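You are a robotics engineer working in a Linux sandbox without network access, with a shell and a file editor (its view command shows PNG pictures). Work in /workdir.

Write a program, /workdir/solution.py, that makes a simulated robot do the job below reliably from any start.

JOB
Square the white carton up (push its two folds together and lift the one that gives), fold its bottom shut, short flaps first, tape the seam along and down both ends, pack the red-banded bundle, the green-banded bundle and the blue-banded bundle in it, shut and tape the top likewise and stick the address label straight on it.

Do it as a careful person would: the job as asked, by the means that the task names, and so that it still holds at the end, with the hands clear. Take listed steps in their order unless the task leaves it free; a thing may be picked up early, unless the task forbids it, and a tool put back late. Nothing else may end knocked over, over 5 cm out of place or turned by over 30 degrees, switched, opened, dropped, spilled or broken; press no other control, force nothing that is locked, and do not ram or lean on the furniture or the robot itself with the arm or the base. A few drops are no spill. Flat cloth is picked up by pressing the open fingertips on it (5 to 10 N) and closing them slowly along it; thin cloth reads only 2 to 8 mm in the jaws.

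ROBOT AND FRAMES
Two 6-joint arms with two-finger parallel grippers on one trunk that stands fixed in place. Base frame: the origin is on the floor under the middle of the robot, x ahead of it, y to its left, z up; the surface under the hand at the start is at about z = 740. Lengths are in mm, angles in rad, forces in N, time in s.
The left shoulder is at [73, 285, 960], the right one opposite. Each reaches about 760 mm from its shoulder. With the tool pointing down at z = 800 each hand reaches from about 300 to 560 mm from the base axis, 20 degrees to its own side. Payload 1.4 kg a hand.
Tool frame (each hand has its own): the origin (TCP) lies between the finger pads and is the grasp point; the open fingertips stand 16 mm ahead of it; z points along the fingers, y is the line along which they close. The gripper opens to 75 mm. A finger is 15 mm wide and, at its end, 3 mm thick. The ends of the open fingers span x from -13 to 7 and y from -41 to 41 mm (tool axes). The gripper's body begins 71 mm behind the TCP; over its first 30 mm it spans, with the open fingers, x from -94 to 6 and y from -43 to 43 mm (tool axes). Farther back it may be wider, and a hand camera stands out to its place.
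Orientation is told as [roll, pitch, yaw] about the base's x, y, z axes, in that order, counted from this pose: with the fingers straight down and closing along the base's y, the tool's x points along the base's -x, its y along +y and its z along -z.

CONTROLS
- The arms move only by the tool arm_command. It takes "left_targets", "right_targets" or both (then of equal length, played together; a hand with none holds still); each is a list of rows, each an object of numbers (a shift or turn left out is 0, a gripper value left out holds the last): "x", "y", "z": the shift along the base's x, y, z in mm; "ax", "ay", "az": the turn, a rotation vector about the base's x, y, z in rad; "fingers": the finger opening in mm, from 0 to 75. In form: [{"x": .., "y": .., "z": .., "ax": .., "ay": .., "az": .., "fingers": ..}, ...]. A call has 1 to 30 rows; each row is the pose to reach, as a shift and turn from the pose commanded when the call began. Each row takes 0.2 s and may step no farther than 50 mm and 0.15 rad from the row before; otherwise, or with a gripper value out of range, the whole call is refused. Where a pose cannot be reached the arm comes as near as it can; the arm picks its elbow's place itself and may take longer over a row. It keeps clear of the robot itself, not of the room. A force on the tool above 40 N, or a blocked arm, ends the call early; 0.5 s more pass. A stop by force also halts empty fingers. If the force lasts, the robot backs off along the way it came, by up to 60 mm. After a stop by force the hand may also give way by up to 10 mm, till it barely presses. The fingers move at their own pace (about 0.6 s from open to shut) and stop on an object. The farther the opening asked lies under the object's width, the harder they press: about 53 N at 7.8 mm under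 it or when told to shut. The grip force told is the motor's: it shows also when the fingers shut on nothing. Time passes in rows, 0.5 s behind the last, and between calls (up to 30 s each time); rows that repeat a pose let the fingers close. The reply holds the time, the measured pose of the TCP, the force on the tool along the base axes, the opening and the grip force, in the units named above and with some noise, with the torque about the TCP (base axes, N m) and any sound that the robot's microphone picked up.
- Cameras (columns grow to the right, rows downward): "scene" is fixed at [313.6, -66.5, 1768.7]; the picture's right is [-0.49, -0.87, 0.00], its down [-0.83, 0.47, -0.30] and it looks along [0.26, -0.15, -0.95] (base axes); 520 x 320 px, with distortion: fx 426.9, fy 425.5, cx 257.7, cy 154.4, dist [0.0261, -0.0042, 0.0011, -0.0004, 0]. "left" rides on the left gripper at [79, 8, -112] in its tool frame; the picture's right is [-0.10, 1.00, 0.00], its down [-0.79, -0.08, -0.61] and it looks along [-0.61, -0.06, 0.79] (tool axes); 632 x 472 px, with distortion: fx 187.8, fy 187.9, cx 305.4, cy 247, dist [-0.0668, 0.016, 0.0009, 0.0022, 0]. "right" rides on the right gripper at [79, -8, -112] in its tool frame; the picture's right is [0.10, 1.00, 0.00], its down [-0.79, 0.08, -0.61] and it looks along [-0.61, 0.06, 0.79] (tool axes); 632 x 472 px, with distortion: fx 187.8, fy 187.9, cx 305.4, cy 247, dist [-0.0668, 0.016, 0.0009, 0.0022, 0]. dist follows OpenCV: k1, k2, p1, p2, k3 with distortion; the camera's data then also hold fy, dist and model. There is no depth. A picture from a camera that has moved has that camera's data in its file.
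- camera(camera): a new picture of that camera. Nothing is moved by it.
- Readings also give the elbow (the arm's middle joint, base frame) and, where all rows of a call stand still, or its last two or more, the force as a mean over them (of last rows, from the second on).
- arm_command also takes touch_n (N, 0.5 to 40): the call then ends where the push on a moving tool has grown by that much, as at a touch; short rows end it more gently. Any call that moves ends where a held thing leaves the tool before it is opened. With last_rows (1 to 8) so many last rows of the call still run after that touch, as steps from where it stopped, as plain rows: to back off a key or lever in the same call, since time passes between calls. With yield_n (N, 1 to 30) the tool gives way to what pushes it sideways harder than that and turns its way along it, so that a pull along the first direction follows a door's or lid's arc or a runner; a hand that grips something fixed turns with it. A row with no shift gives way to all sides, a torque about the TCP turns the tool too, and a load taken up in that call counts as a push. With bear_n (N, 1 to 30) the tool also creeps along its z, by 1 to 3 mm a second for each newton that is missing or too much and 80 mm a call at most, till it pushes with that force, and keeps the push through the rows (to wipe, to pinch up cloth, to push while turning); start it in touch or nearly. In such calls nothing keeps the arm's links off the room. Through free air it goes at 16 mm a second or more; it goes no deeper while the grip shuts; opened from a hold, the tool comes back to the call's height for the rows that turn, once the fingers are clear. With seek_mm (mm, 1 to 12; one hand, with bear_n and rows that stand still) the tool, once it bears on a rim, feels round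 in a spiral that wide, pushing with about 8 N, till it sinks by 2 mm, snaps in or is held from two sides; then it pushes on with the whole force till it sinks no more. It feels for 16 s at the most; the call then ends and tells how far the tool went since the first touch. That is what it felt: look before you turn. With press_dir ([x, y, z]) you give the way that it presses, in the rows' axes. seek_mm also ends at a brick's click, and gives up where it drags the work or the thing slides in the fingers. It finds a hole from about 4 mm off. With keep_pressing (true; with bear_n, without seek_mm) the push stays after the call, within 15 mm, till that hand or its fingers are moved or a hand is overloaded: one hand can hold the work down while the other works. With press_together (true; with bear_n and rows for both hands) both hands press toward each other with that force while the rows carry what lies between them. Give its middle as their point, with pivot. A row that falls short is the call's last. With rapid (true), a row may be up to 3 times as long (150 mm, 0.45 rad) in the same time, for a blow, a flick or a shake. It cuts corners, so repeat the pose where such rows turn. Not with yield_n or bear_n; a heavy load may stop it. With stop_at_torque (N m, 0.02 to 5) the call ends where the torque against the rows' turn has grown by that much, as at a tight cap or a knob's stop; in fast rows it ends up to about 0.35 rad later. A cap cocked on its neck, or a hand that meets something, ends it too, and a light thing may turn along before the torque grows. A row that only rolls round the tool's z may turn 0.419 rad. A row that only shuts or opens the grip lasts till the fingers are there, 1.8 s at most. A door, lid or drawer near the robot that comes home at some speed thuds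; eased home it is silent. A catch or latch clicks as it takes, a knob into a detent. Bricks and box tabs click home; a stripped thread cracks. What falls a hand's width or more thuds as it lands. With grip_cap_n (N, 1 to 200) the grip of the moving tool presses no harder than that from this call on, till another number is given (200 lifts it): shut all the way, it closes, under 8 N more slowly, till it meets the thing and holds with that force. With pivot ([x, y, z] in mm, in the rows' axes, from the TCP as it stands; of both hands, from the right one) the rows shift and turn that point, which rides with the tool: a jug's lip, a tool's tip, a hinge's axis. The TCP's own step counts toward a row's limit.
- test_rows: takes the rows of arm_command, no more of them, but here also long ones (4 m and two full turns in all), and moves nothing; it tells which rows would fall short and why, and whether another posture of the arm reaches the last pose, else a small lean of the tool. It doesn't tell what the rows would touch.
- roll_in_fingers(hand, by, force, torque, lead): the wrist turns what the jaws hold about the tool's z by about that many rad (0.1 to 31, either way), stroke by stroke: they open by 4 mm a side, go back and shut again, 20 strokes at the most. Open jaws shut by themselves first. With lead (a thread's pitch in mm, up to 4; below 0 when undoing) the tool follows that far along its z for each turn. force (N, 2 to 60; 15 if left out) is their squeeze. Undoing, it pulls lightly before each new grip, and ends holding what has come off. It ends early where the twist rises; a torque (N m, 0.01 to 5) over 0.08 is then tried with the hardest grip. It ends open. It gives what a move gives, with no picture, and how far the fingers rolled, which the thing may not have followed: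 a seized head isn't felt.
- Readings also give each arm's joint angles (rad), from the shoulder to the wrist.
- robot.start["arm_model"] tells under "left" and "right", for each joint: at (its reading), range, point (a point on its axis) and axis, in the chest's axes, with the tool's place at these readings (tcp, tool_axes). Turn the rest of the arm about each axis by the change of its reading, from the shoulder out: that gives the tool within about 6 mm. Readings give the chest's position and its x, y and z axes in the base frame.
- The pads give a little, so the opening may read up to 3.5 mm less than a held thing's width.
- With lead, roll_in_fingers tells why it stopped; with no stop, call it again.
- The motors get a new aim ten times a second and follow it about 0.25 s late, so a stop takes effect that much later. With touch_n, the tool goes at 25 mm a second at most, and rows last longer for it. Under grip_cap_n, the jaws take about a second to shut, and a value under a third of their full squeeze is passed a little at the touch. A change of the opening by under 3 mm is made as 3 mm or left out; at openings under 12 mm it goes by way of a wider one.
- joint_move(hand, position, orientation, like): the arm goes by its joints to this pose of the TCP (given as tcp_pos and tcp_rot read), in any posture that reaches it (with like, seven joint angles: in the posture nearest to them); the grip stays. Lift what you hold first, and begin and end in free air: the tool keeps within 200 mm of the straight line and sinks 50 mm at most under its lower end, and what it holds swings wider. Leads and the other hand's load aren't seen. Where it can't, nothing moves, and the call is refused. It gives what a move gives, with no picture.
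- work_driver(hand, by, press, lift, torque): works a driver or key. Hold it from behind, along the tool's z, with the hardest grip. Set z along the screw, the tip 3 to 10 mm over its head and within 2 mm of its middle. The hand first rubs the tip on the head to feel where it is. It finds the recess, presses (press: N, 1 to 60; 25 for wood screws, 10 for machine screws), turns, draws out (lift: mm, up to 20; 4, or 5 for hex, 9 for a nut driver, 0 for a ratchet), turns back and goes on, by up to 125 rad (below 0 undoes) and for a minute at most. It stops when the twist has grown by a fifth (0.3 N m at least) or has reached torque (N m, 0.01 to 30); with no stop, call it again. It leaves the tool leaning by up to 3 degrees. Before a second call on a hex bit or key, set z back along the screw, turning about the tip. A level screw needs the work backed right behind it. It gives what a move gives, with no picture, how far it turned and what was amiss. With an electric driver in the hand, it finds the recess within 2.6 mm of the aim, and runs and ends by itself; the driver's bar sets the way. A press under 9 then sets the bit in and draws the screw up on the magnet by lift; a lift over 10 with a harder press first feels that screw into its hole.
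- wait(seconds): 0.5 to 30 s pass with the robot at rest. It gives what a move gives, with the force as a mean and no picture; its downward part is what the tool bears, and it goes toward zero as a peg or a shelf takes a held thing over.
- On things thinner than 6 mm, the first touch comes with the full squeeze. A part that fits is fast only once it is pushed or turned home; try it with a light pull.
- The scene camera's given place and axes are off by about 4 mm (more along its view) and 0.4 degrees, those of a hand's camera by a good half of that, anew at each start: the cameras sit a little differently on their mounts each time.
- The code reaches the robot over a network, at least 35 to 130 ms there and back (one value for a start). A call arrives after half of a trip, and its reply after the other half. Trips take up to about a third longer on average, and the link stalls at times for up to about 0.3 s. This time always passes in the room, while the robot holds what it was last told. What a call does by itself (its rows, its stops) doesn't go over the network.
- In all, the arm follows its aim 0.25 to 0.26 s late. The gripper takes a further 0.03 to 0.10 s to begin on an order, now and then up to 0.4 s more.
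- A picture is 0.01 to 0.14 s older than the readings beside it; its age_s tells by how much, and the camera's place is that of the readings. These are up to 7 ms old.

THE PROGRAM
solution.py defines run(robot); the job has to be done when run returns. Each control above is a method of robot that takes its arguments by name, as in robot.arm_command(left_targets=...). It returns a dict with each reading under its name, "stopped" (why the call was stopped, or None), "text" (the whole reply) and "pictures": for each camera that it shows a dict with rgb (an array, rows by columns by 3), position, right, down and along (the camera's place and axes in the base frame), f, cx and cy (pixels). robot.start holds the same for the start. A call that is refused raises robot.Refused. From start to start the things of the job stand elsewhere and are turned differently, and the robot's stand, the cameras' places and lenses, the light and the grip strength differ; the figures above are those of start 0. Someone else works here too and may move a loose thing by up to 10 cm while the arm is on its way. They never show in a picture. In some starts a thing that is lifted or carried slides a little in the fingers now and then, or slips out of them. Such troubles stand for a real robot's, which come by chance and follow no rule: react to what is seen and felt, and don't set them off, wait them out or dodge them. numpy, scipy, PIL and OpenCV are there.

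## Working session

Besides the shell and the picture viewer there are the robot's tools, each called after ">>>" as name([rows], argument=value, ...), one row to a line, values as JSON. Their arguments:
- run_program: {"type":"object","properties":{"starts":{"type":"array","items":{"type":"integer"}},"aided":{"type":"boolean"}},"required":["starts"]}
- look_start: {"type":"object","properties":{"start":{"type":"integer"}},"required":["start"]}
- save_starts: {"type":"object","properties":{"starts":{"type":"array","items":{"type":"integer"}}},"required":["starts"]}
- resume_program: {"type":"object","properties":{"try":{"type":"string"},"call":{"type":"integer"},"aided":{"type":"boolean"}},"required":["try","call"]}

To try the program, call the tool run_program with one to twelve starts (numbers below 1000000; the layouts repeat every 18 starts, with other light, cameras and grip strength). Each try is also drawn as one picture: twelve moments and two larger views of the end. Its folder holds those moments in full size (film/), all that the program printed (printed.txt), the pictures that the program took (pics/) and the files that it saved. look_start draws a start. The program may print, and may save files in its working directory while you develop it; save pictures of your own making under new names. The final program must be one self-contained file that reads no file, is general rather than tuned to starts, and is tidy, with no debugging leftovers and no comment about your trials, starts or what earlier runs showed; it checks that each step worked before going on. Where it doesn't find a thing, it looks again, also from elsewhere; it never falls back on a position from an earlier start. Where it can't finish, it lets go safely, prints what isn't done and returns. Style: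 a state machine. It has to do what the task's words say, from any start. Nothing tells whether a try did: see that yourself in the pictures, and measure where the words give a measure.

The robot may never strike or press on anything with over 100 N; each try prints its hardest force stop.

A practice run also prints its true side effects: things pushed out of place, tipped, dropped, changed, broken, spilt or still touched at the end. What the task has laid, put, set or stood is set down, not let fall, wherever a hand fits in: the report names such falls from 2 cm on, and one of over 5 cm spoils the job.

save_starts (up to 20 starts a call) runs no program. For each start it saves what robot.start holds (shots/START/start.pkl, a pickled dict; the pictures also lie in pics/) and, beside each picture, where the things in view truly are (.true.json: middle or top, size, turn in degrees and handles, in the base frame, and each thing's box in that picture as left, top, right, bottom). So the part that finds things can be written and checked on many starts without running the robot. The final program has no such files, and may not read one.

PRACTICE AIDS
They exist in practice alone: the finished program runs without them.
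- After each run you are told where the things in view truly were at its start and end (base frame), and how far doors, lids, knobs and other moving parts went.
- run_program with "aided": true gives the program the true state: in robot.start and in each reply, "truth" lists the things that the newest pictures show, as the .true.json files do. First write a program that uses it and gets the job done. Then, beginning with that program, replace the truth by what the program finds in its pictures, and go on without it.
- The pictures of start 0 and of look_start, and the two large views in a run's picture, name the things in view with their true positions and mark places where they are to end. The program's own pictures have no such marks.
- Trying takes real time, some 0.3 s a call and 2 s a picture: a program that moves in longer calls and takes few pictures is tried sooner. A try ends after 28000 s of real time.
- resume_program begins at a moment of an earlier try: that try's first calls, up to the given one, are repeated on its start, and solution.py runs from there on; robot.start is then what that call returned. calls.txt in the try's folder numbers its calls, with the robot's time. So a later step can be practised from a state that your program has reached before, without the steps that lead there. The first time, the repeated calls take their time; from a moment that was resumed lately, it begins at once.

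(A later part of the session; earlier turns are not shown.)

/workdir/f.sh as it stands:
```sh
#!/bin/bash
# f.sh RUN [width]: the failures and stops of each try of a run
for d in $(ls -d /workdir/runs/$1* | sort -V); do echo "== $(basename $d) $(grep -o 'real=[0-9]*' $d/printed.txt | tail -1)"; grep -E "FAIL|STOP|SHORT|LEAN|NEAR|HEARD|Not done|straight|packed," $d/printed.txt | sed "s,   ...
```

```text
truly, at the end (base frame, mm): white carton middle [353.0, -162.0, 792.0], turned 92.0 degrees; address label middle [396.0, -167.0, 845.0], turned -178.0 degrees; red tape gun middle [209.0, -474.0, 769.0], turned 6.0 degrees; white carton left top flap middle [433.0, -237.0, 839.0], turned to 89.7 degrees (shut 90.0, open 0.0); white carton left wall middle [433.0, -275.0, 792.0], turned to 92.3 degrees (shut 90.0, open 0.0); white carton front top flap middle [391.0, -161.0, 843.0], turned to 90.0 degrees (shut 90.0, open 0.0); white carton back top flap middle [468.0, -165.0, 843.0], turned to 89.7 degrees (shut 90.0, open 0.0)
truly, parts that move: white carton back top flap turns from 90 (shut) to 0 (open) degrees: 0 at the start, -2.4 to 90 on the way, 89.7 at the end; white carton front top flap turns from 90 (shut) to 0 (open) degrees: 0 at the start, -7 to 90.3 on the way, 90 at the end; white carton left bottom flap turns from 90 (shut) to 0 (open) degrees: 0 at the start, -5.4 to 96.3 on the way, 89.7 at the end; white carton left top flap turns from 90 (shut) to 0 (open) degrees: 0 at the start, 0 to 98.2 on the way, 89.7 at the end; white carton front bottom flap turns from 90 (shut) to 0 (open) degrees: 0 at the start, -1.5 to 90.1 on the way, 90 at the end; white carton back wall turns from 90 (shut) to 0 (open) degrees: 178 at the start, 45 to 178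 on the way, 87.7 at the end; white carton left wall turns from 90 (shut) to 0 (open) degrees: 2 at the start, 2 to 135 on the way, 92.3 at the end; white carton back bottom flap turns from 90 (shut) to 0 (open) degrees: 0 at the start, -3.6 to 90.3 on the way, 90 at the end

start 170: the program ran to its end; ended at 1835 s after 926 calls; force stops 0; side effects: none; picture: runs/121_start170/film.png
truly, at the start (base frame, mm): white carton middle [256.0, -212.0, 742.0], turned -128.0 degrees; red-banded bundle middle [496.0, 60.0, 757.0], turned -149.0 degrees; white carton inside top [221.0, -184.0, 818.0], turned -128.0 degrees; green-banded bundle middle [533.0, -80.0, 757.0], turned 131.0 degrees; blue-banded bundle middle [448.0, -121.0, 757.0], turned -61.0 degrees; address label middle [660.0, -149.0, 815.0], turned -109.0 degrees; white carton left top flap middle [345.0, -237.0, 748.0], turned to 0.0 degrees (shut 90.0, open 0.0); white carton front top flap middle [326.0, -267.0, 742.0], turned to 0.0 degrees (shut 90.0, open 0.0); white carton left wall middle [278.0, -184.0, 748.0], turned to 2.0 degrees (shut 90.0, open 0.0); white carton back top flap middle [232.0, -384.0, 751.0], turned to 0.0 degrees (shut 90.0, open 0.0); white carton left bottom flap middle [212.0, -131.0, 748.0], turned to 0.0 degrees (shut 90.0, open 0.0); carton leaflet middle [509.0, -487.0, 873.0], turned -126.0 degrees; white carton back wall middle [163.0, -329.0, 751.0], turned to 178.0 degrees (shut 90.0, open 0.0); white carton front bottom flap middle [187.0, -156.0, 742.0], turned to 0.0 degrees (shut 90.0, open 0.0); white carton back bottom flap middle [93.0, -274.0, 751.0], turned to 0.0 degrees (shut 90.0, open 0.0); label feeder middle [684.0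, -158.0, 777.0], turned -109.0 degrees
truly, at the end (base frame, mm): white carton middle [242.0, -290.0, 793.0], turned 83.0 degrees; address label middle [281.0, -294.0, 845.0], turned 173.0 degrees; white carton left top flap middle [308.0, -369.0, 839.0], turned to 89.7 degrees (shut 90.0, open 0.0); white carton front top flap middle [280.0, -295.0, 843.0], turned to 90.0 degrees (shut 90.0, open 0.0); white carton back top flap middle [357.0, -297.0, 843.0], turned to 89.6 degrees (shut 90.0, open 0.0); white carton left wall middle [305.0, -407.0, 792.0], turned to 87.4 degrees (shut 90.0, open 0.0); white carton right top flap middle [328.0, -223.0, 839.0], turned to 89.7 degrees (shut 90.0, open 0.0); white carton back wall middle [395.0, -301.0, 792.0], turned to 92.6 degrees (shut 90.0, open 0.0); carton leaflet middle [511.0, -488.0, 873.0], turned -126.0 degrees; white carton back bottom flap middle [357.0, -297.0, 742.0], turned to 89.9 degrees (shut 90.0, open 0.0); white carton right wall middle [331.0, -185.0, 792.0], turned to 87.4 degrees (shut 90.0, open 0.0)
truly, parts that move: white carton left top flap turns from 90 (shut) to 0 (open) degrees: 0 at the start, -0.2 to 98.9 on the way, 89.7 at the end; white carton front top flap turns from 90 (shut) to 0 (open) degrees: 0 at the start, -8.1 to 90.3 on the way, 90 at the end; white carton left wall turns from 90 (shut) to 0 (open) degrees: 2 at the start, 2 to 135 on the way, 87.4 at the end; white carton back top flap turns from 90 (shut) to 0 (open) degrees: 0 at the start, -2.3 to 89.9 on the way, 89.6 at the end; white carton left bottom flap turns from 90 (shut) to 0 (open) degrees: 0 at the start, -5.5 to 96 on the way, 89.7 at the end; white carton back wall turns from 90 (shut) to 0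 (open) degrees: 178 at the start, 45 to 178 on the way, 92.6 at the end; white carton front bottom flap turns from 90 (shut) to 0 (open) degrees: 0 at the start, -1.8 to 90 on the way, 90 at the end; white carton back bottom flap turns from 90 (shut) to 0 (open) degrees: 0 at the start, -4.8 to 90.3 on the way, 89.9 at the end

start 171: the program ran to its end; ended at 1360 s after 681 calls; force stops 0; side effects: none; picture: runs/121_start171/film.png
truly, at the start (base frame, mm): red-banded bundle middle [495.0, 30.0, 757.0], turned 66.0 degrees; white carton inside top [345.0, -142.0, 818.0], turned -135.0 degrees; green-banded bundle middle [691.0, 24.0, 757.0], turned -104.0 degrees; blue-banded bundle middle [598.0, -149.0, 757.0], turned -34.0 degrees; address label middle [735.0, -76.0, 815.0], turned -134.0 degrees; white carton front bottom flap middle [313.0, -111.0, 742.0], turned to 0.0 degrees (shut 90.0, open 0.0); white carton left bottom flap middle [341.0, -89.0, 748.0], turned to 0.0 degrees (shut 90.0, open 0.0); white carton back bottom flap middle [208.0, -218.0, 751.0], turned to 0.0 degrees (shut 90.0, open 0.0); white carton left wall middle [401.0, -149.0, 748.0], turned to 2.0 degrees (shut 90.0, open 0.0); white carton back wall middle [271.0, -280.0, 751.0], turned to 178.0 degrees (shut 90.0, open 0.0); white carton front top flap middle [439.0, -236.0, 742.0], turned to 0.0 degrees (shut 90.0, open 0.0); white carton left top flap middle [461.0, -208.0, 748.0], turned to 0.0 degrees (shut 90.0, open 0.0); white carton back top flap middle [334.0, -343.0, 751.0], turned to 0.0 degrees (shut 90.0, open 0.0)
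truly, at the end (base frame, mm): white carton middle [369.0, -177.0, 792.0], turned 87.0 degrees; address label middle [410.0, -178.0, 845.0], turned 177.0 degrees; white carton left top flap middle [440.0, -252.0, 839.0], turned to 89.7 degrees (shut 90.0, open 0.0); white carton left wall middle [440.0, -290.0, 792.0], turned to 87.4 degrees (shut 90.0, open 0.0); red tape gun middle [145.0, -554.0, 769.0], turned -22.0 degrees; white carton front top flap middle [407.0, -179.0, 843.0], turned to 90.0 degrees (shut 90.0, open 0.0); carton leaflet middle [576.0, -476.0, 873.0], turned -135.0 degrees; white carton back top flap middle [485.0, -177.0, 843.0], turned to 89.6 degrees (shut 90.0, open 0.0)
truly, parts that move: white carton front bottom flap turns from 90 (shut) to 0 (open) degrees: 0 at the start, -1.5 to 90 on the way, 90 at the end; white carton left bottom flap turns from 90 (shut) to 0 (open) degrees: 0 at the start, -5.5 to 102.6 on the way, 89.7 at the end; white carton back bottom flap turns from 90 (shut) to 0 (open) degrees: 0 at the start, -4.4 to 90.3 on the way, 90 at the end; white carton left wall turns from 90 (shut) to 0 (open) degrees: 2 at the start, 2 to 135 on the way, 87.4 at the end; white carton back wall turns from 90 (shut) to 0 (open) degrees: 178 at the start, 45 to 178 on the way, 92.6 at the end; white carton front top flap turns from 90 (shut) to 0 (open) degrees: 0 at the start, -1.2 to 90.3 on the way, 90 at the end; white carton left top flap turns from 90 (shut) to 0 (open) degrees: 0 at the start, 0 to 98.5 on the way, 89.7 at the end; white carton back top flap turns from 90 (shut) to 0 (open) degrees: 0 at the start, -1.4 to 90.3 on the way, 89.6 at the end

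start 172: the program ran to its end; ended at 1396 s after 715 calls; force stops 0; side effects: none; picture: runs/121_start172/film.png
truly, at the start (base frame, mm): white carton middle [350.0, -273.0, 742.0], turned -122.0 degrees; red-banded bundle middle [695.0, -18.0, 757.0], turned -32.0 degrees; white carton inside top [312.0, -249.0, 818.0], turned -122.0 degrees; green-banded bundle middle [455.0, -52.0, 757.0], turned 50.0 degrees; blue-banded bundle middle [544.0, -158.0, 757.0], turned -145.0 degrees; address label middle [645.0, -217.0, 815.0], turned -109.0 degrees; white carton left wall middle [369.0, -243.0, 748.0], turned to 2.0 degrees (shut 90.0, open 0.0); white carton left top flap middle [441.0, -288.0, 748.0], turned to 0.0 degrees (shut 90.0, open 0.0); white carton front top flap middle [425.0, -320.0, 742.0], turned to 0.0 degrees (shut 90.0, open 0.0); white carton back wall middle [271.0, -400.0, 751.0], turned to 178.0 degrees (shut 90.0, open 0.0); white carton left bottom flap middle [297.0, -198.0, 748.0], turned to 0.0 degrees (shut 90.0, open 0.0); white carton front bottom flap middle [275.0, -226.0, 742.0], turned to 0.0 degrees (shut 90.0, open 0.0); white carton back top flap middle [346.0, -447.0, 751.0], turned to 0.0 degrees (shut 90.0, open 0.0); white carton back bottom flap middle [195.0, -353.0, 751.0], turned to 0.0 degrees (shut 90.0, open 0.0); label feeder middle [670.0, -226.0, 777.0], turned -109.0 degrees; red tape gun middle [193.0, -615.0, 769.0], turned -49.0 degrees
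truly, at the end (base frame, mm): white carton middle [248.0, -299.0, 793.0], turned 91.0 degrees; address label middle [290.0, -295.0, 845.0], turned -180.0 degrees; white carton left top flap middle [325.0, -368.0, 839.0], turned to 89.7 degrees (shut 90.0, open 0.0); white carton front top flap middle [287.0, -298.0, 843.0], turned to 90.0 degrees (shut 90.0, open 0.0); white carton back top flap middle [364.0, -291.0, 843.0], turned to 89.7 degrees (shut 90.0, open 0.0); white carton left wall middle [327.0, -406.0, 792.0], turned to 87.4 degrees (shut 90.0, open 0.0); white carton right top flap middle [326.0, -221.0, 839.0], turned to 89.7 degrees (shut 90.0, open 0.0); white carton back wall middle [402.0, -290.0, 792.0], turned to 92.6 degrees (shut 90.0, open 0.0); red tape gun middle [188.0, -617.0, 769.0], turned -48.0 degrees; white carton back bottom flap middle [364.0, -291.0, 742.0], turned to 89.9 degrees (shut 90.0, open 0.0); white carton right wall middle [324.0, -183.0, 792.0], turned to 87.4 degrees (shut 90.0, open 0.0); white carton right bottom flap middle [326.0, -221.0, 746.0], turned to 89.7 degrees (shut 90.0, open 0.0)
truly, parts that move: white carton left wall turns from 90 (shut) to 0 (open) degrees: 2 at the start, 2 to 135 on the way, 87.4 at the end; white carton left top flap turns from 90 (shut) to 0 (open) degrees: 0 at the start, 0 to 98.9 on the way, 89.7 at the end; white carton front top flap turns from 90 (shut) to 0 (open) degrees: 0 at the start, -1.8 to 90.3 on the way, 90 at the end; white carton back wall turns from 90 (shut) to 0 (open) degrees: 178 at the start, 45 to 178 on the way, 92.6 at the end; white carton left bottom flap turns from 90 (shut) to 0 (open) degrees: 0 at the start, -5.4 to 101.2 on the way, 89.7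 at the end; white carton front bottom flap turns from 90 (shut) to 0 (open) degrees: 0 at the start, -1.8 to 90 on the way, 90 at the end; white carton back top flap turns from 90 (shut) to 0 (open) degrees: 0 at the start, -2.2 to 90.3 on the way, 89.7 at the end; white carton back bottom flap turns from 90 (shut) to 0 (open) degrees: 0 at the start, -4.4 to 90.1 on the way, 89.9 at the end

start 173: the program ran to its end; ended at 1575 s after 799 calls; force stops 0; side effects: none; picture: runs/121_start173/film.png
truly, at the start (base frame, mm): white carton middle [371.0, -111.0, 742.0], turned -137.0 degrees; red-banded bundle middle [682.0, 93.0, 757.0], turned -57.0 degrees; white carton inside top [340.0, -78.0, 818.0], turned -137.0 degrees; green-banded bundle middle [469.0, 85.0, 757.0], turned 31.0 degrees; blue-banded bundle middle [573.0, 157.0, 757.0], turned -122.0 degrees; address label middle [725.0, -115.0, 815.0], turned -141.0 degrees; white carton front top flap middle [431.0, -176.0, 742.0], turned to 0.0 degrees (shut 90.0, open 0.0); white carton back wall middle [261.0, -213.0, 751.0], turned to 178.0 degrees (shut 90.0, open 0.0); white carton left wall middle [396.0, -87.0, 748.0], turned to 2.0 degrees (shut 90.0, open 0.0); white carton back top flap middle [322.0, -278.0, 751.0], turned to 0.0 degrees (shut 90.0, open 0.0); white carton left top flap middle [454.0, -149.0, 748.0], turned to 0.0 degrees (shut 90.0, open 0.0); white carton front bottom flap middle [310.0, -46.0, 742.0], turned to 0.0 degrees (shut 90.0, open 0.0); white carton left bottom flap middle [338.0, -25.0, 748.0], turned to 0.0 degrees (shut 90.0, open 0.0); white carton back bottom flap middle [200.0, -148.0, 751.0], turned to 0.0 degrees (shut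 90.0, open 0.0); white carton right bottom flap middle [177.0, -175.0, 744.0], turned to -0.0 degrees (shut 90.0, open 0.0); carton leaflet middle [620.0, -466.0, 873.0], turned -139.0 degrees
truly, at the end (base frame, mm): white carton middle [410.0, -227.0, 792.0], turned 92.0 degrees; address label middle [455.0, -220.0, 845.0], turned -178.0 degrees; white carton left top flap middle [488.0, -294.0, 839.0], turned to 89.7 degrees (shut 90.0, open 0.0); white carton front top flap middle [448.0, -225.0, 843.0], turned to 90.0 degrees (shut 90.0, open 0.0); red tape gun middle [181.0, -556.0, 769.0], turned -41.0 degrees; white carton left wall middle [492.0, -332.0, 792.0], turned to 87.4 degrees (shut 90.0, open 0.0); white carton back top flap middle [525.0, -216.0, 843.0], turned to 89.6 degrees (shut 90.0, open 0.0)
truly, parts that move: white carton front top flap turns from 90 (shut) to 0 (open) degrees: 0 at the start, -0.9 to 90.3 on the way, 90 at the end; white carton back wall turns from 90 (shut) to 0 (open) degrees: 178 at the start, 45 to 178 on the way, 92.6 at the end; white carton left wall turns from 90 (shut) to 0 (open) degrees: 2 at the start, 2 to 135 on the way, 87.4 at the end; white carton back top flap turns from 90 (shut) to 0 (open) degrees: 0 at the start, -1.6 to 90.3 on the way, 89.6 at the end; white carton left top flap turns from 90 (shut) to 0 (open) degrees: 0 at the start, 0 to 99.6 on the way, 89.7 at the end; white carton front bottom flap turns from 90 (shut) to 0 (open) degrees: 0 at the start, -1.5 to 90 on the way, 90 at the end; white carton left bottom flap turns from 90 (shut) to 0 (open) degrees: 0 at the start, -5.2 to 104 on the way, 89.7 at the end; white carton back bottom flap turns from 90 (shut) to 0 (open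) degrees: 0 at the start, -5 to 90.3 on the way, 90 at the end

start 177: the program ran to its end; ended at 1575 s after 782 calls; force stops 0; side effects: none; picture: runs/121_start177/film.png
truly, at the start (base frame, mm): red-banded bundle middle [480.0, 35.0, 757.0], turned 9.0 degrees; white carton inside top [315.0, -251.0, 818.0], turned -135.0 degrees; green-banded bundle middle [403.0, -64.0, 757.0], turned -131.0 degrees; blue-banded bundle middle [527.0, -207.0, 757.0], turned 146.0 degrees; address label middle [626.0, -145.0, 815.0], turned -135.0 degrees; white carton back wall middle [240.0, -389.0, 751.0], turned to 178.0 degrees (shut 90.0, open 0.0); white carton left wall middle [371.0, -258.0, 748.0], turned to 2.0 degrees (shut 90.0, open 0.0); white carton back bottom flap middle [178.0, -326.0, 751.0], turned to 0.0 degrees (shut 90.0, open 0.0); white carton back top flap middle [303.0, -452.0, 751.0], turned to 0.0 degrees (shut 90.0, open 0.0); white carton front bottom flap middle [284.0, -220.0, 742.0], turned to 0.0 degrees (shut 90.0, open 0.0); white carton right wall middle [215.0, -414.0, 744.0], turned to 2.0 degrees (shut 90.0, open 0.0); white carton front top flap middle [409.0, -346.0, 742.0], turned to 0.0 degrees (shut 90.0, open 0.0); white carton left bottom flap middle [311.0, -198.0, 748.0], turned to 0.0 degrees (shut 90.0, open 0.0); white carton left top flap middle [431.0, -318.0, 748.0], turned to 0.0 degrees (shut 90.0, open 0.0); white carton right bottom flap middle [156.0, -354.0, 744.0], turned to -0.0 degrees (shut 90.0, open 0.0); white carton right top flap middle [276.0, -474.0, 744.0], turned to -0.0 degrees (shut 90.0, open 0.0)
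truly, at the end (base frame, mm): white carton middle [352.0, -258.0, 792.0], turned 89.0 degrees; address label middle [394.0, -259.0, 845.0], turned 179.0 degrees; white carton left top flap middle [428.0, -332.0, 839.0], turned to 89.7 degrees (shut 90.0, open 0.0); white carton front top flap middle [390.0, -258.0, 843.0], turned to 90.0 degrees (shut 90.0, open 0.0); white carton left wall middle [428.0, -370.0, 792.0], turned to 90.0 degrees (shut 90.0, open 0.0); white carton back top flap middle [467.0, -259.0, 843.0], turned to 89.8 degrees (shut 90.0, open 0.0); white carton right top flap middle [429.0, -185.0, 839.0], turned to 89.7 degrees (shut 90.0, open 0.0); carton leaflet middle [540.0, -583.0, 873.0], turned -135.0 degrees; white carton back wall middle [506.0, -259.0, 792.0], turned to 90.0 degrees (shut 90.0, open 0.0)
truly, parts that move: white carton back wall turns from 90 (shut) to 0 (open) degrees: 178 at the start, 45 to 178 on the way, 90 at the end; white carton left wall turns from 90 (shut) to 0 (open) degrees: 2 at the start, 2 to 135 on the way, 90 at the end; white carton back bottom flap turns from 90 (shut) to 0 (open) degrees: 0 at the start, -3.6 to 90.3 on the way, 90 at the end; white carton back top flap turns from 90 (shut) to 0 (open) degrees: 0 at the start, -3.4 to 90 on the way, 89.8 at the end; white carton front bottom flap turns from 90 (shut) to 0 (open) degrees: 0 at the start, -1.7 to 90 on the way, 90 at the end; white carton right wall turns from 90 (shut) to 0 (open) degrees: 2 at the start, 2 to 135 on the way, 90 at the end; white carton front top flap turns from 90 (shut) to 0 (open) degrees: 0 at the start, -5.8 to 90.3 on the way, 90 at the end; white carton left bottom flap turns from 90 (shut) to 0 (open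) degrees: 0 at the start, -5.4 to 100.6 on the way, 89.7 at the end

start 178: the program ran to its end; ended at 1599 s after 791 calls; force stops 0; side effects: none; picture: runs/121_start178/film.png
truly, at the start (base frame, mm): white carton middle [331.0, -301.0, 742.0], turned -124.0 degrees; red-banded bundle middle [580.0, -15.0, 757.0], turned 122.0 degrees; white carton inside top [294.0, -276.0, 818.0], turned -124.0 degrees; green-banded bundle middle [369.0, -58.0, 757.0], turned -133.0 degrees; blue-banded bundle middle [483.0, -145.0, 757.0], turned -157.0 degrees; address label middle [680.0, -128.0, 815.0], turned -164.0 degrees; white carton left wall middle [350.0, -272.0, 748.0], turned to 2.0 degrees (shut 90.0, open 0.0); white carton left bottom flap middle [280.0, -224.0, 748.0], turned to 0.0 degrees (shut 90.0, open 0.0); white carton front bottom flap middle [257.0, -251.0, 742.0], turned to 0.0 degrees (shut 90.0, open 0.0); white carton left top flap middle [421.0, -319.0, 748.0], turned to 0.0 degrees (shut 90.0, open 0.0); white carton front top flap middle [404.0, -351.0, 742.0], turned to 0.0 degrees (shut 90.0, open 0.0); white carton back wall middle [247.0, -425.0, 751.0], turned to 178.0 degrees (shut 90.0, open 0.0); white carton back bottom flap middle [173.0, -375.0, 751.0], turned to 0.0 degrees (shut 90.0, open 0.0); white carton back top flap middle [320.0, -475.0, 751.0], turned to 0.0 degrees (shut 90.0, open 0.0); white carton right wall middle [227.0, -454.0, 744.0], turned to 2.0 degrees (shut 90.0, open 0.0); carton leaflet middle [491.0, -555.0, 873.0], turned -133.0 degrees
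truly, at the end (base frame, mm): white carton middle [361.0, -263.0, 792.0], turned 63.0 degrees; address label middle [407.0, -288.0, 845.0], turned 155.0 degrees; white carton left top flap middle [396.0, -360.0, 839.0], turned to 89.7 degrees (shut 90.0, open 0.0); white carton front top flap middle [395.0, -281.0, 843.0], turned to 89.9 degrees (shut 90.0, open 0.0); white carton left wall middle [380.0, -395.0, 792.0], turned to 87.4 degrees (shut 90.0, open 0.0); white carton back top flap middle [467.0, -310.0, 843.0], turned to 89.8 degrees (shut 90.0, open 0.0); carton leaflet middle [491.0, -555.0, 873.0], turned -133.0 degrees; white carton right top flap middle [466.0, -231.0, 839.0], turned to 89.7 degrees (shut 90.0, open 0.0); white carton back wall middle [500.0, -328.0, 792.0], turned to 92.6 degrees (shut 90.0, open 0.0); red tape gun middle [67.0, -585.0, 769.0], turned -40.0 degrees
truly, parts that move: white carton left wall turns from 90 (shut) to 0 (open) degrees: 2 at the start, 2 to 135 on the way, 87.4 at the end; white carton left bottom flap turns from 90 (shut) to 0 (open) degrees: 0 at the start, -5.4 to 100.7 on the way, 89.7 at the end; white carton front bottom flap turns from 90 (shut) to 0 (open) degrees: 0 at the start, -1.7 to 90 on the way, 90 at the end; white carton left top flap turns from 90 (shut) to 0 (open) degrees: 0 at the start, 0 to 97.5 on the way, 89.7 at the end; white carton front top flap turns from 90 (shut) to 0 (open) degrees: 0 at the start, -8.4 to 90.3 on the way, 89.9 at the end; white carton back wall turns from 90 (shut) to 0 (open) degrees: 178 at the start, 45 to 178 on the way, 92.6 at the end; white carton back bottom flap turns from 90 (shut) to 0 (open) degrees: 0 at the start, -2.8 to 90.3 on the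 way, 90 at the end; white carton back top flap turns from 90 (shut) to 0 (open) degrees: 0 at the start, -2.4 to 90.3 on the way, 89.8 at the end

start 179: the program ran to its end; ended at 980 s after 512 calls; force stops 0; side effects: bundle red is still touched; bundle green is still touched; bundle blue is still touched; picture: runs/121_start179/film.png
truly, at the start (base frame, mm): white carton middle [388.0, -292.0, 742.0], turned -117.0 degrees; red-banded bundle middle [671.0, -99.0, 757.0], turned 14.0 degrees; white carton inside top [348.0, -271.0, 818.0], turned -117.0 degrees; green-banded bundle middle [536.0, -51.0, 757.0], turned 14.0 degrees; blue-banded bundle middle [632.0, -246.0, 757.0], turned -13.0 degrees; address label middle [773.0, -175.0, 815.0], turned -120.0 degrees; white carton back wall middle [319.0, -425.0, 751.0], turned to 178.0 degrees (shut 90.0, open 0.0); white carton back bottom flap middle [240.0, -384.0, 751.0], turned to 0.0 degrees (shut 90.0, open 0.0); white carton left wall middle [404.0, -260.0, 748.0], turned to 2.0 degrees (shut 90.0, open 0.0); white carton front bottom flap middle [309.0, -251.0, 742.0], turned to 0.0 degrees (shut 90.0, open 0.0); white carton right wall middle [303.0, -456.0, 744.0], turned to 2.0 degrees (shut 90.0, open 0.0); white carton back top flap middle [398.0, -466.0, 751.0], turned to 0.0 degrees (shut 90.0, open 0.0); white carton left bottom flap middle [329.0, -221.0, 748.0], turned to 0.0 degrees (shut 90.0, open 0.0); white carton front top flap middle [467.0, -332.0, 742.0], turned to 0.0 degrees (shut 90.0, open 0.0); white carton right bottom flap middle [228.0, -417.0, 744.0], turned to -0.0 degrees (shut 90.0, open 0.0); white carton left top flap middle [480.0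, -299.0, 748.0], turned to 0.0 degrees (shut 90.0, open 0.0)
truly, at the end (base frame, mm): white carton middle [538.0, -195.0, 866.0], turned 90.0 degrees; red-banded bundle middle [98.0, -7.0, 873.0], turned 166.0 degrees; white carton inside top [461.0, -195.0, 911.0], turned 90.0 degrees; green-banded bundle middle [115.0, 88.0, 873.0], turned -15.0 degrees; blue-banded bundle middle [115.0, -102.0, 873.0], turned 15.0 degrees; address label middle [773.0, -175.0, 815.0], turned -120.0 degrees; white carton right bottom flap middle [462.0, -123.0, 913.0], turned to 89.8 degrees (shut 90.0, open 0.0); white carton right wall middle [461.0, -85.0, 866.0], turned to 91.1 degrees (shut 90.0, open 0.0); white carton front bottom flap middle [500.0, -195.0, 917.0], turned to 89.9 degrees (shut 90.0, open 0.0); white carton back bottom flap middle [422.0, -198.0, 917.0], turned to 90.2 degrees (shut 90.0, open 0.0); white carton right top flap middle [461.0, -85.0, 782.0], turned to -0.0 degrees (shut 90.0, open 0.0); white carton back wall middle [384.0, -198.0, 866.0], turned to 88.9 degrees (shut 90.0, open 0.0); white carton left bottom flap middle [460.0, -270.0, 913.0], turned to 89.8 degrees (shut 90.0, open 0.0); white carton back top flap middle [385.0, -198.0, 778.0], turned to 1.4 degrees (shut 90.0, open 0.0); white carton left wall middle [461.0, -308.0, 866.0], turned to 91.1 degrees (shut 90.0, open 0.0); white carton left top flap middle [461.0, -308.0, 782.0], turned to 0.0 degrees (shut 90.0, open 0.0)
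truly, parts that move: white carton back wall turns from 90 (shut) to 0 (open) degrees: 178 at the start, 45 to 178 on the way, 88.9 at the end; white carton back bottom flap turns from 90 (shut) to 0 (open) degrees: 0 at the start, -5.2 to 90.3 on the way, 90.2 at the end; white carton left wall turns from 90 (shut) to 0 (open) degrees: 2 at the start, 2 to 135 on the way, 91.1 at the end; white carton front bottom flap turns from 90 (shut) to 0 (open) degrees: 0 at the start, -1.5 to 90 on the way, 89.9 at the end; white carton right wall turns from 90 (shut) to 0 (open) degrees: 2 at the start, 2 to 135 on the way, 91.1 at the end; white carton back top flap turns from 90 (shut) to 0 (open) degrees: 0 at the start, -0.8 to 4 on the way, 1.4 at the end; white carton left bottom flap turns from 90 (shut) to 0 (open) degrees: 0 at the start, -5.3 to 100.7 on the way, 89.8 at the end; white carton front top flap turns from 90 (shut) to 0 (open) degrees: 0 at the start, -1.2 to 4.3 on the way, 1.2 at the end

start 168: the program ran to its end; ended at 769 s after 320 calls; force stops 0; side effects: bundle red is still touched; bundle green is still touched; bundle blue is still touched; picture: runs/121_start168/film.png
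truly, at the start (base frame, mm): red-banded bundle middle [506.0, -210.0, 757.0], turned -76.0 degrees; white carton inside top [280.0, -216.0, 818.0], turned -135.0 degrees; green-banded bundle middle [407.0, -18.0, 757.0], turned 102.0 degrees; blue-banded bundle middle [508.0, 81.0, 757.0], turned -119.0 degrees; address label middle [590.0, -110.0, 815.0], turned -135.0 degrees; white carton left wall middle [336.0, -223.0, 748.0], turned to 2.0 degrees (shut 90.0, open 0.0); white carton left bottom flap middle [276.0, -163.0, 748.0], turned to 0.0 degrees (shut 90.0, open 0.0); white carton left top flap middle [396.0, -283.0, 748.0], turned to 0.0 degrees (shut 90.0, open 0.0); white carton front bottom flap middle [248.0, -185.0, 742.0], turned to 0.0 degrees (shut 90.0, open 0.0); white carton front top flap middle [374.0, -310.0, 742.0], turned to 0.0 degrees (shut 90.0, open 0.0); white carton back wall middle [205.0, -354.0, 751.0], turned to 178.0 degrees (shut 90.0, open 0.0); white carton back bottom flap middle [142.0, -291.0, 751.0], turned to 0.0 degrees (shut 90.0, open 0.0); white carton back top flap middle [268.0, -416.0, 751.0], turned to 0.0 degrees (shut 90.0, open 0.0); carton leaflet middle [505.0, -547.0, 873.0], turned -135.0 degrees; label feeder middle [609.0, -128.0, 777.0], turned -135.0 degrees; red tape gun middle [30.0, -548.0, 769.0], turned -35.0 degrees
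truly, at the end (base frame, mm): white carton middle [510.0, -259.0, 898.0], turned 83.0 degrees; red-banded bundle middle [117.0, -9.0, 873.0], turned 0.0 degrees; white carton inside top [426.0, -248.0, 923.0], turned 83.0 degrees; green-banded bundle middle [114.0, 83.0, 873.0], turned 165.0 degrees; blue-banded bundle middle [113.0, -105.0, 873.0], turned 165.0 degrees; address label middle [590.0, -110.0, 815.0], turned -135.0 degrees; white carton back bottom flap middle [351.0, -202.0, 949.0], turned to 1.4 degrees (shut 90.0, open 0.0); white carton right bottom flap middle [436.0, -119.0, 963.0], turned to -0.0 degrees (shut 90.0, open 0.0); white carton front bottom flap middle [490.0, -257.0, 985.0], turned to -1.4 degrees (shut 90.0, open 0.0); white carton back wall middle [371.0, -205.0, 863.0], turned to 103.8 degrees (shut 90.0, open 0.0); white carton left bottom flap middle [406.0, -339.0, 963.0], turned to 1.2 degrees (shut 90.0, open 0.0); white carton right wall middle [456.0, -121.0, 881.0], turned to 76.2 degrees (shut 90.0, open 0.0); white carton left wall middle [426.0, -343.0, 880.0], turned to 76.2 degrees (shut 90.0, open 0.0); white carton back top flap middle [393.0, -208.0, 777.0], turned to 1.8 degrees (shut 90.0, open 0.0); white carton right top flap middle [476.0, -124.0, 798.0], turned to 0.0 degrees (shut 90.0, open 0.0); white carton front top flap middle [530.0, -262.0, 812.0], turned to 1.4 degrees (shut 90.0, open 0.0)
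truly, parts that move: white carton left wall turns from 90 (shut) to 0 (open) degrees: 2 at the start, 2 to 135 on the way, 76.2 at the end; white carton left bottom flap turns from 90 (shut) to 0 (open) degrees: 0 at the start, -4.2 to 3.2 on the way, 1.2 at the end; white carton left top flap turns from 90 (shut) to 0 (open) degrees: 0 at the start, 0 to 0 on the way, 0 at the end; white carton front bottom flap turns from 90 (shut) to 0 (open) degrees: 0 at the start, -1.5 to 0.5 on the way, -1.4 at the end; white carton front top flap turns from 90 (shut) to 0 (open) degrees: 0 at the start, -0.1 to 1.4 on the way, 1.4 at the end; white carton back wall turns from 90 (shut) to 0 (open) degrees: 178 at the start, 45 to 178 on the way, 103.8 at the end; white carton back bottom flap turns from 90 (shut) to 0 (open) degrees: 0 at the start, 0 to 1.4 on the way, 1.4 at the end; white carton back top flap turns from 90 (shut) to 0 (open) degrees: 0 at the start, 0 to 3.2 on the way, 1.8 at the end
```

```bash
cd /workdir; ./f.sh 121 170 14
```

```text
== 121_start163 real=1917
STOP 281 stopped in row 15 (right hand): the arm was blocked (arm near the robot's body); the commanded pose is now the measured one
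HEARD 332 snap
HEARD 589 rip, snap, rip
HEARD 595 snap
 650 the label is not to be seen in the hand @stick_label:3056 < aim_label:3049
The carton is packed, taped and labelled.
== 121_start164 real=311
 113 the blue-banded bundle was not gripped @shelve:1712 < bring_on:1698 < to_shelf:1645 < move_bundle:1632
 118 the blue-banded bundle is not where it was @shelve:1712 < bring_on:1698 < to_shelf:1645 < move_bundle:1632
 123 the blue-banded bundle is not where it was @shelve:1712 < bring_on:1698 < into_reach:1659 < move_bundle:1632
 128 the blue-banded bundle is not where it was @shelve:1712 < bring_on:1698 < into_reach:1659 < move_bundle:1632
Not done: squaring the carton up, shutting and taping its bottom, packing the red-banded bundle, packing the green-banded bundle, packing the blue-banded bundle, shutting
== 121_start165 real=2192
HEARD 340 snap
HEARD 687 rip, snap, rip
HEARD 693 snap
The carton is packed, taped and labelled.
== 121_start167 real=2113
HEARD 359 snap
HEARD 658 rip, snap, rip
HEARD 664 snap
The carton is packed, taped and labelled.
== 121_start168 real=1129
SHORT 106 left row 12 (row 12: the arm would meet the robot's body; short by 26.0 mm and 0.07 rad)
 107 no free way for the left arm @shelve:1712 < bring_on:1698 < to_shelf:1645 < move_bundle:1633
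SHORT 125 left row 11 (row 11: the arm would meet the robot's body; short by 11.0 mm and 0.035 rad)
 127 no free way for the left arm @shelve:1712 < bring_on:1698 < to_shelf:1645 < move_bundle:1633
 256 the carton's flap was not gripped @stand_up:2064 < carry_carton:1983 < pinch_flap:1977
 293 the carton is not to be seen @line_up:2071 < g:3343 < find_carton:1908
 319 the carton's flap was not gripped @line_up:2083 < carry_carton:1983 < pinch_flap:1977
== 121_start170 real=2382
SHORT 134 right row 1 (row 1: the arm would meet the robot's body; short by 6.0 mm and 0.0 rad)
 136 Stopped a move was cut short: right hand out of reach, approached as far as the arm can @square_up:1839 < follow:520
STOP 427 stopped in row 4 (left hand): the arm was blocked (hand on something outside); the commanded pose is now the measured one
HEARD 439 snap
STOP 592 stopped in row 3 (left hand): the arm was blocked (hand on something outside); the commanded pose is now the measured one
 594 Stopped a move was cut short: stopped in row 3 (left hand): the arm was blocked (hand on something outside); the commanded pose is now the measured one @fold_short:2
STOP 719 stopped in row 2 (left hand): the arm was blocked (hand on something outside); the commanded pose is now the measured one
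 722 Stopped a move was cut short: stopped in row 2 (left hand): the arm was blocked (hand on something outside); the commanded pose is now the measured one @fold_long:22
HEARD 828 rip, snap, rip
HEARD 834 snap
The carton is packed, taped and labelled.
== 121_start171 real=2041
STOP 114 stopped in row 25 (right hand): the arm was blocked; the commanded pose is now the measured one
 116 Stopped a move was cut short: stopped in row 25 (right hand): the arm was blocked; the commanded pose is now the measured one @shelve:1712 < bring_on:1698 < draw_nea
 121 the green-banded bundle is not where it was @shelve:1712 < bring_on:1698 < draw_nearer:1686 < draw_along:1495
HEARD 348 snap
HEARD 606 rip, snap, rip
HEARD 612 snap
The carton is packed, taped and labelled.
== 121_start172 real=2021
HEARD 343 snap
HEARD 592 rip, snap, rip
HEARD 598 snap
The carton is packed, taped and labelled.
== 121_start173 real=2208
SHORT 106 left row 9 (row 9: the arm would meet the robot's body; short by 7.0 mm and 0.017 rad)
 108 no free way for the left arm @shelve:1712 < bring_on:1698 < to_shelf:1645 < move_bundle:1633
NEAR 113 left wall 1
NEAR 114 left wall 2
 130 no free way for the left arm @shelve:1712 < bring_on:1698 < to_shelf:1645 < move_bundle:1633
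 170 the red-banded bundle is not where it was @shelve:1712 < bring_on:1698 < draw_nearer:1686 < draw_along:1495
 177 the red-banded bundle is not where it was @shelve:1712 < bring_on:1698 < draw_nearer:1686 < draw_along:1495
HEARD 432 snap
HEARD 688 rip, snap, rip
HEARD 694 snap
The carton is packed, taped and labelled.
== 121_start177 real=2240
HEARD 398 snap
NEAR 435 left wall -2
SHORT 703 left row 5 (row 5: the arm would meet the other arm; short by 6.0 mm and 0.017 rad)
HEARD 709 rip, snap, rip
SHORT 710 right row 6 (row 6: the arm would meet the other arm; short by 7.0 mm and 0.035 rad)
HEARD 718 snap
The carton is packed, taped and labelled.
== 121_start178 real=2195
HEARD 427 snap
HEARD 696 rip, snap, rip
HEARD 702 snap
The carton is packed, taped and labelled.
== 121_start179 real=1692
STOP 90 stopped in row 4 (right hand): the held thing left the tool; the commanded pose is now the measured one
 92 something has slipped from the right hand @shelve:1712 < bring_on:1698 < to_shelf:1645 < move_bundle:1632
 113 the blue-banded bundle is not where it was @shelve:1712 < bring_on:1698 < to_shelf:1645 < move_bundle:1632
 390 the tape gun has slid in the fingers @take_gun:2445
 418 the tape gun has slid in the fingers @take_gun:2445
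HEARD 486 snap, rip
HEARD 495 snap
 512 the tape does not run down both ends @check_tape:2678
```

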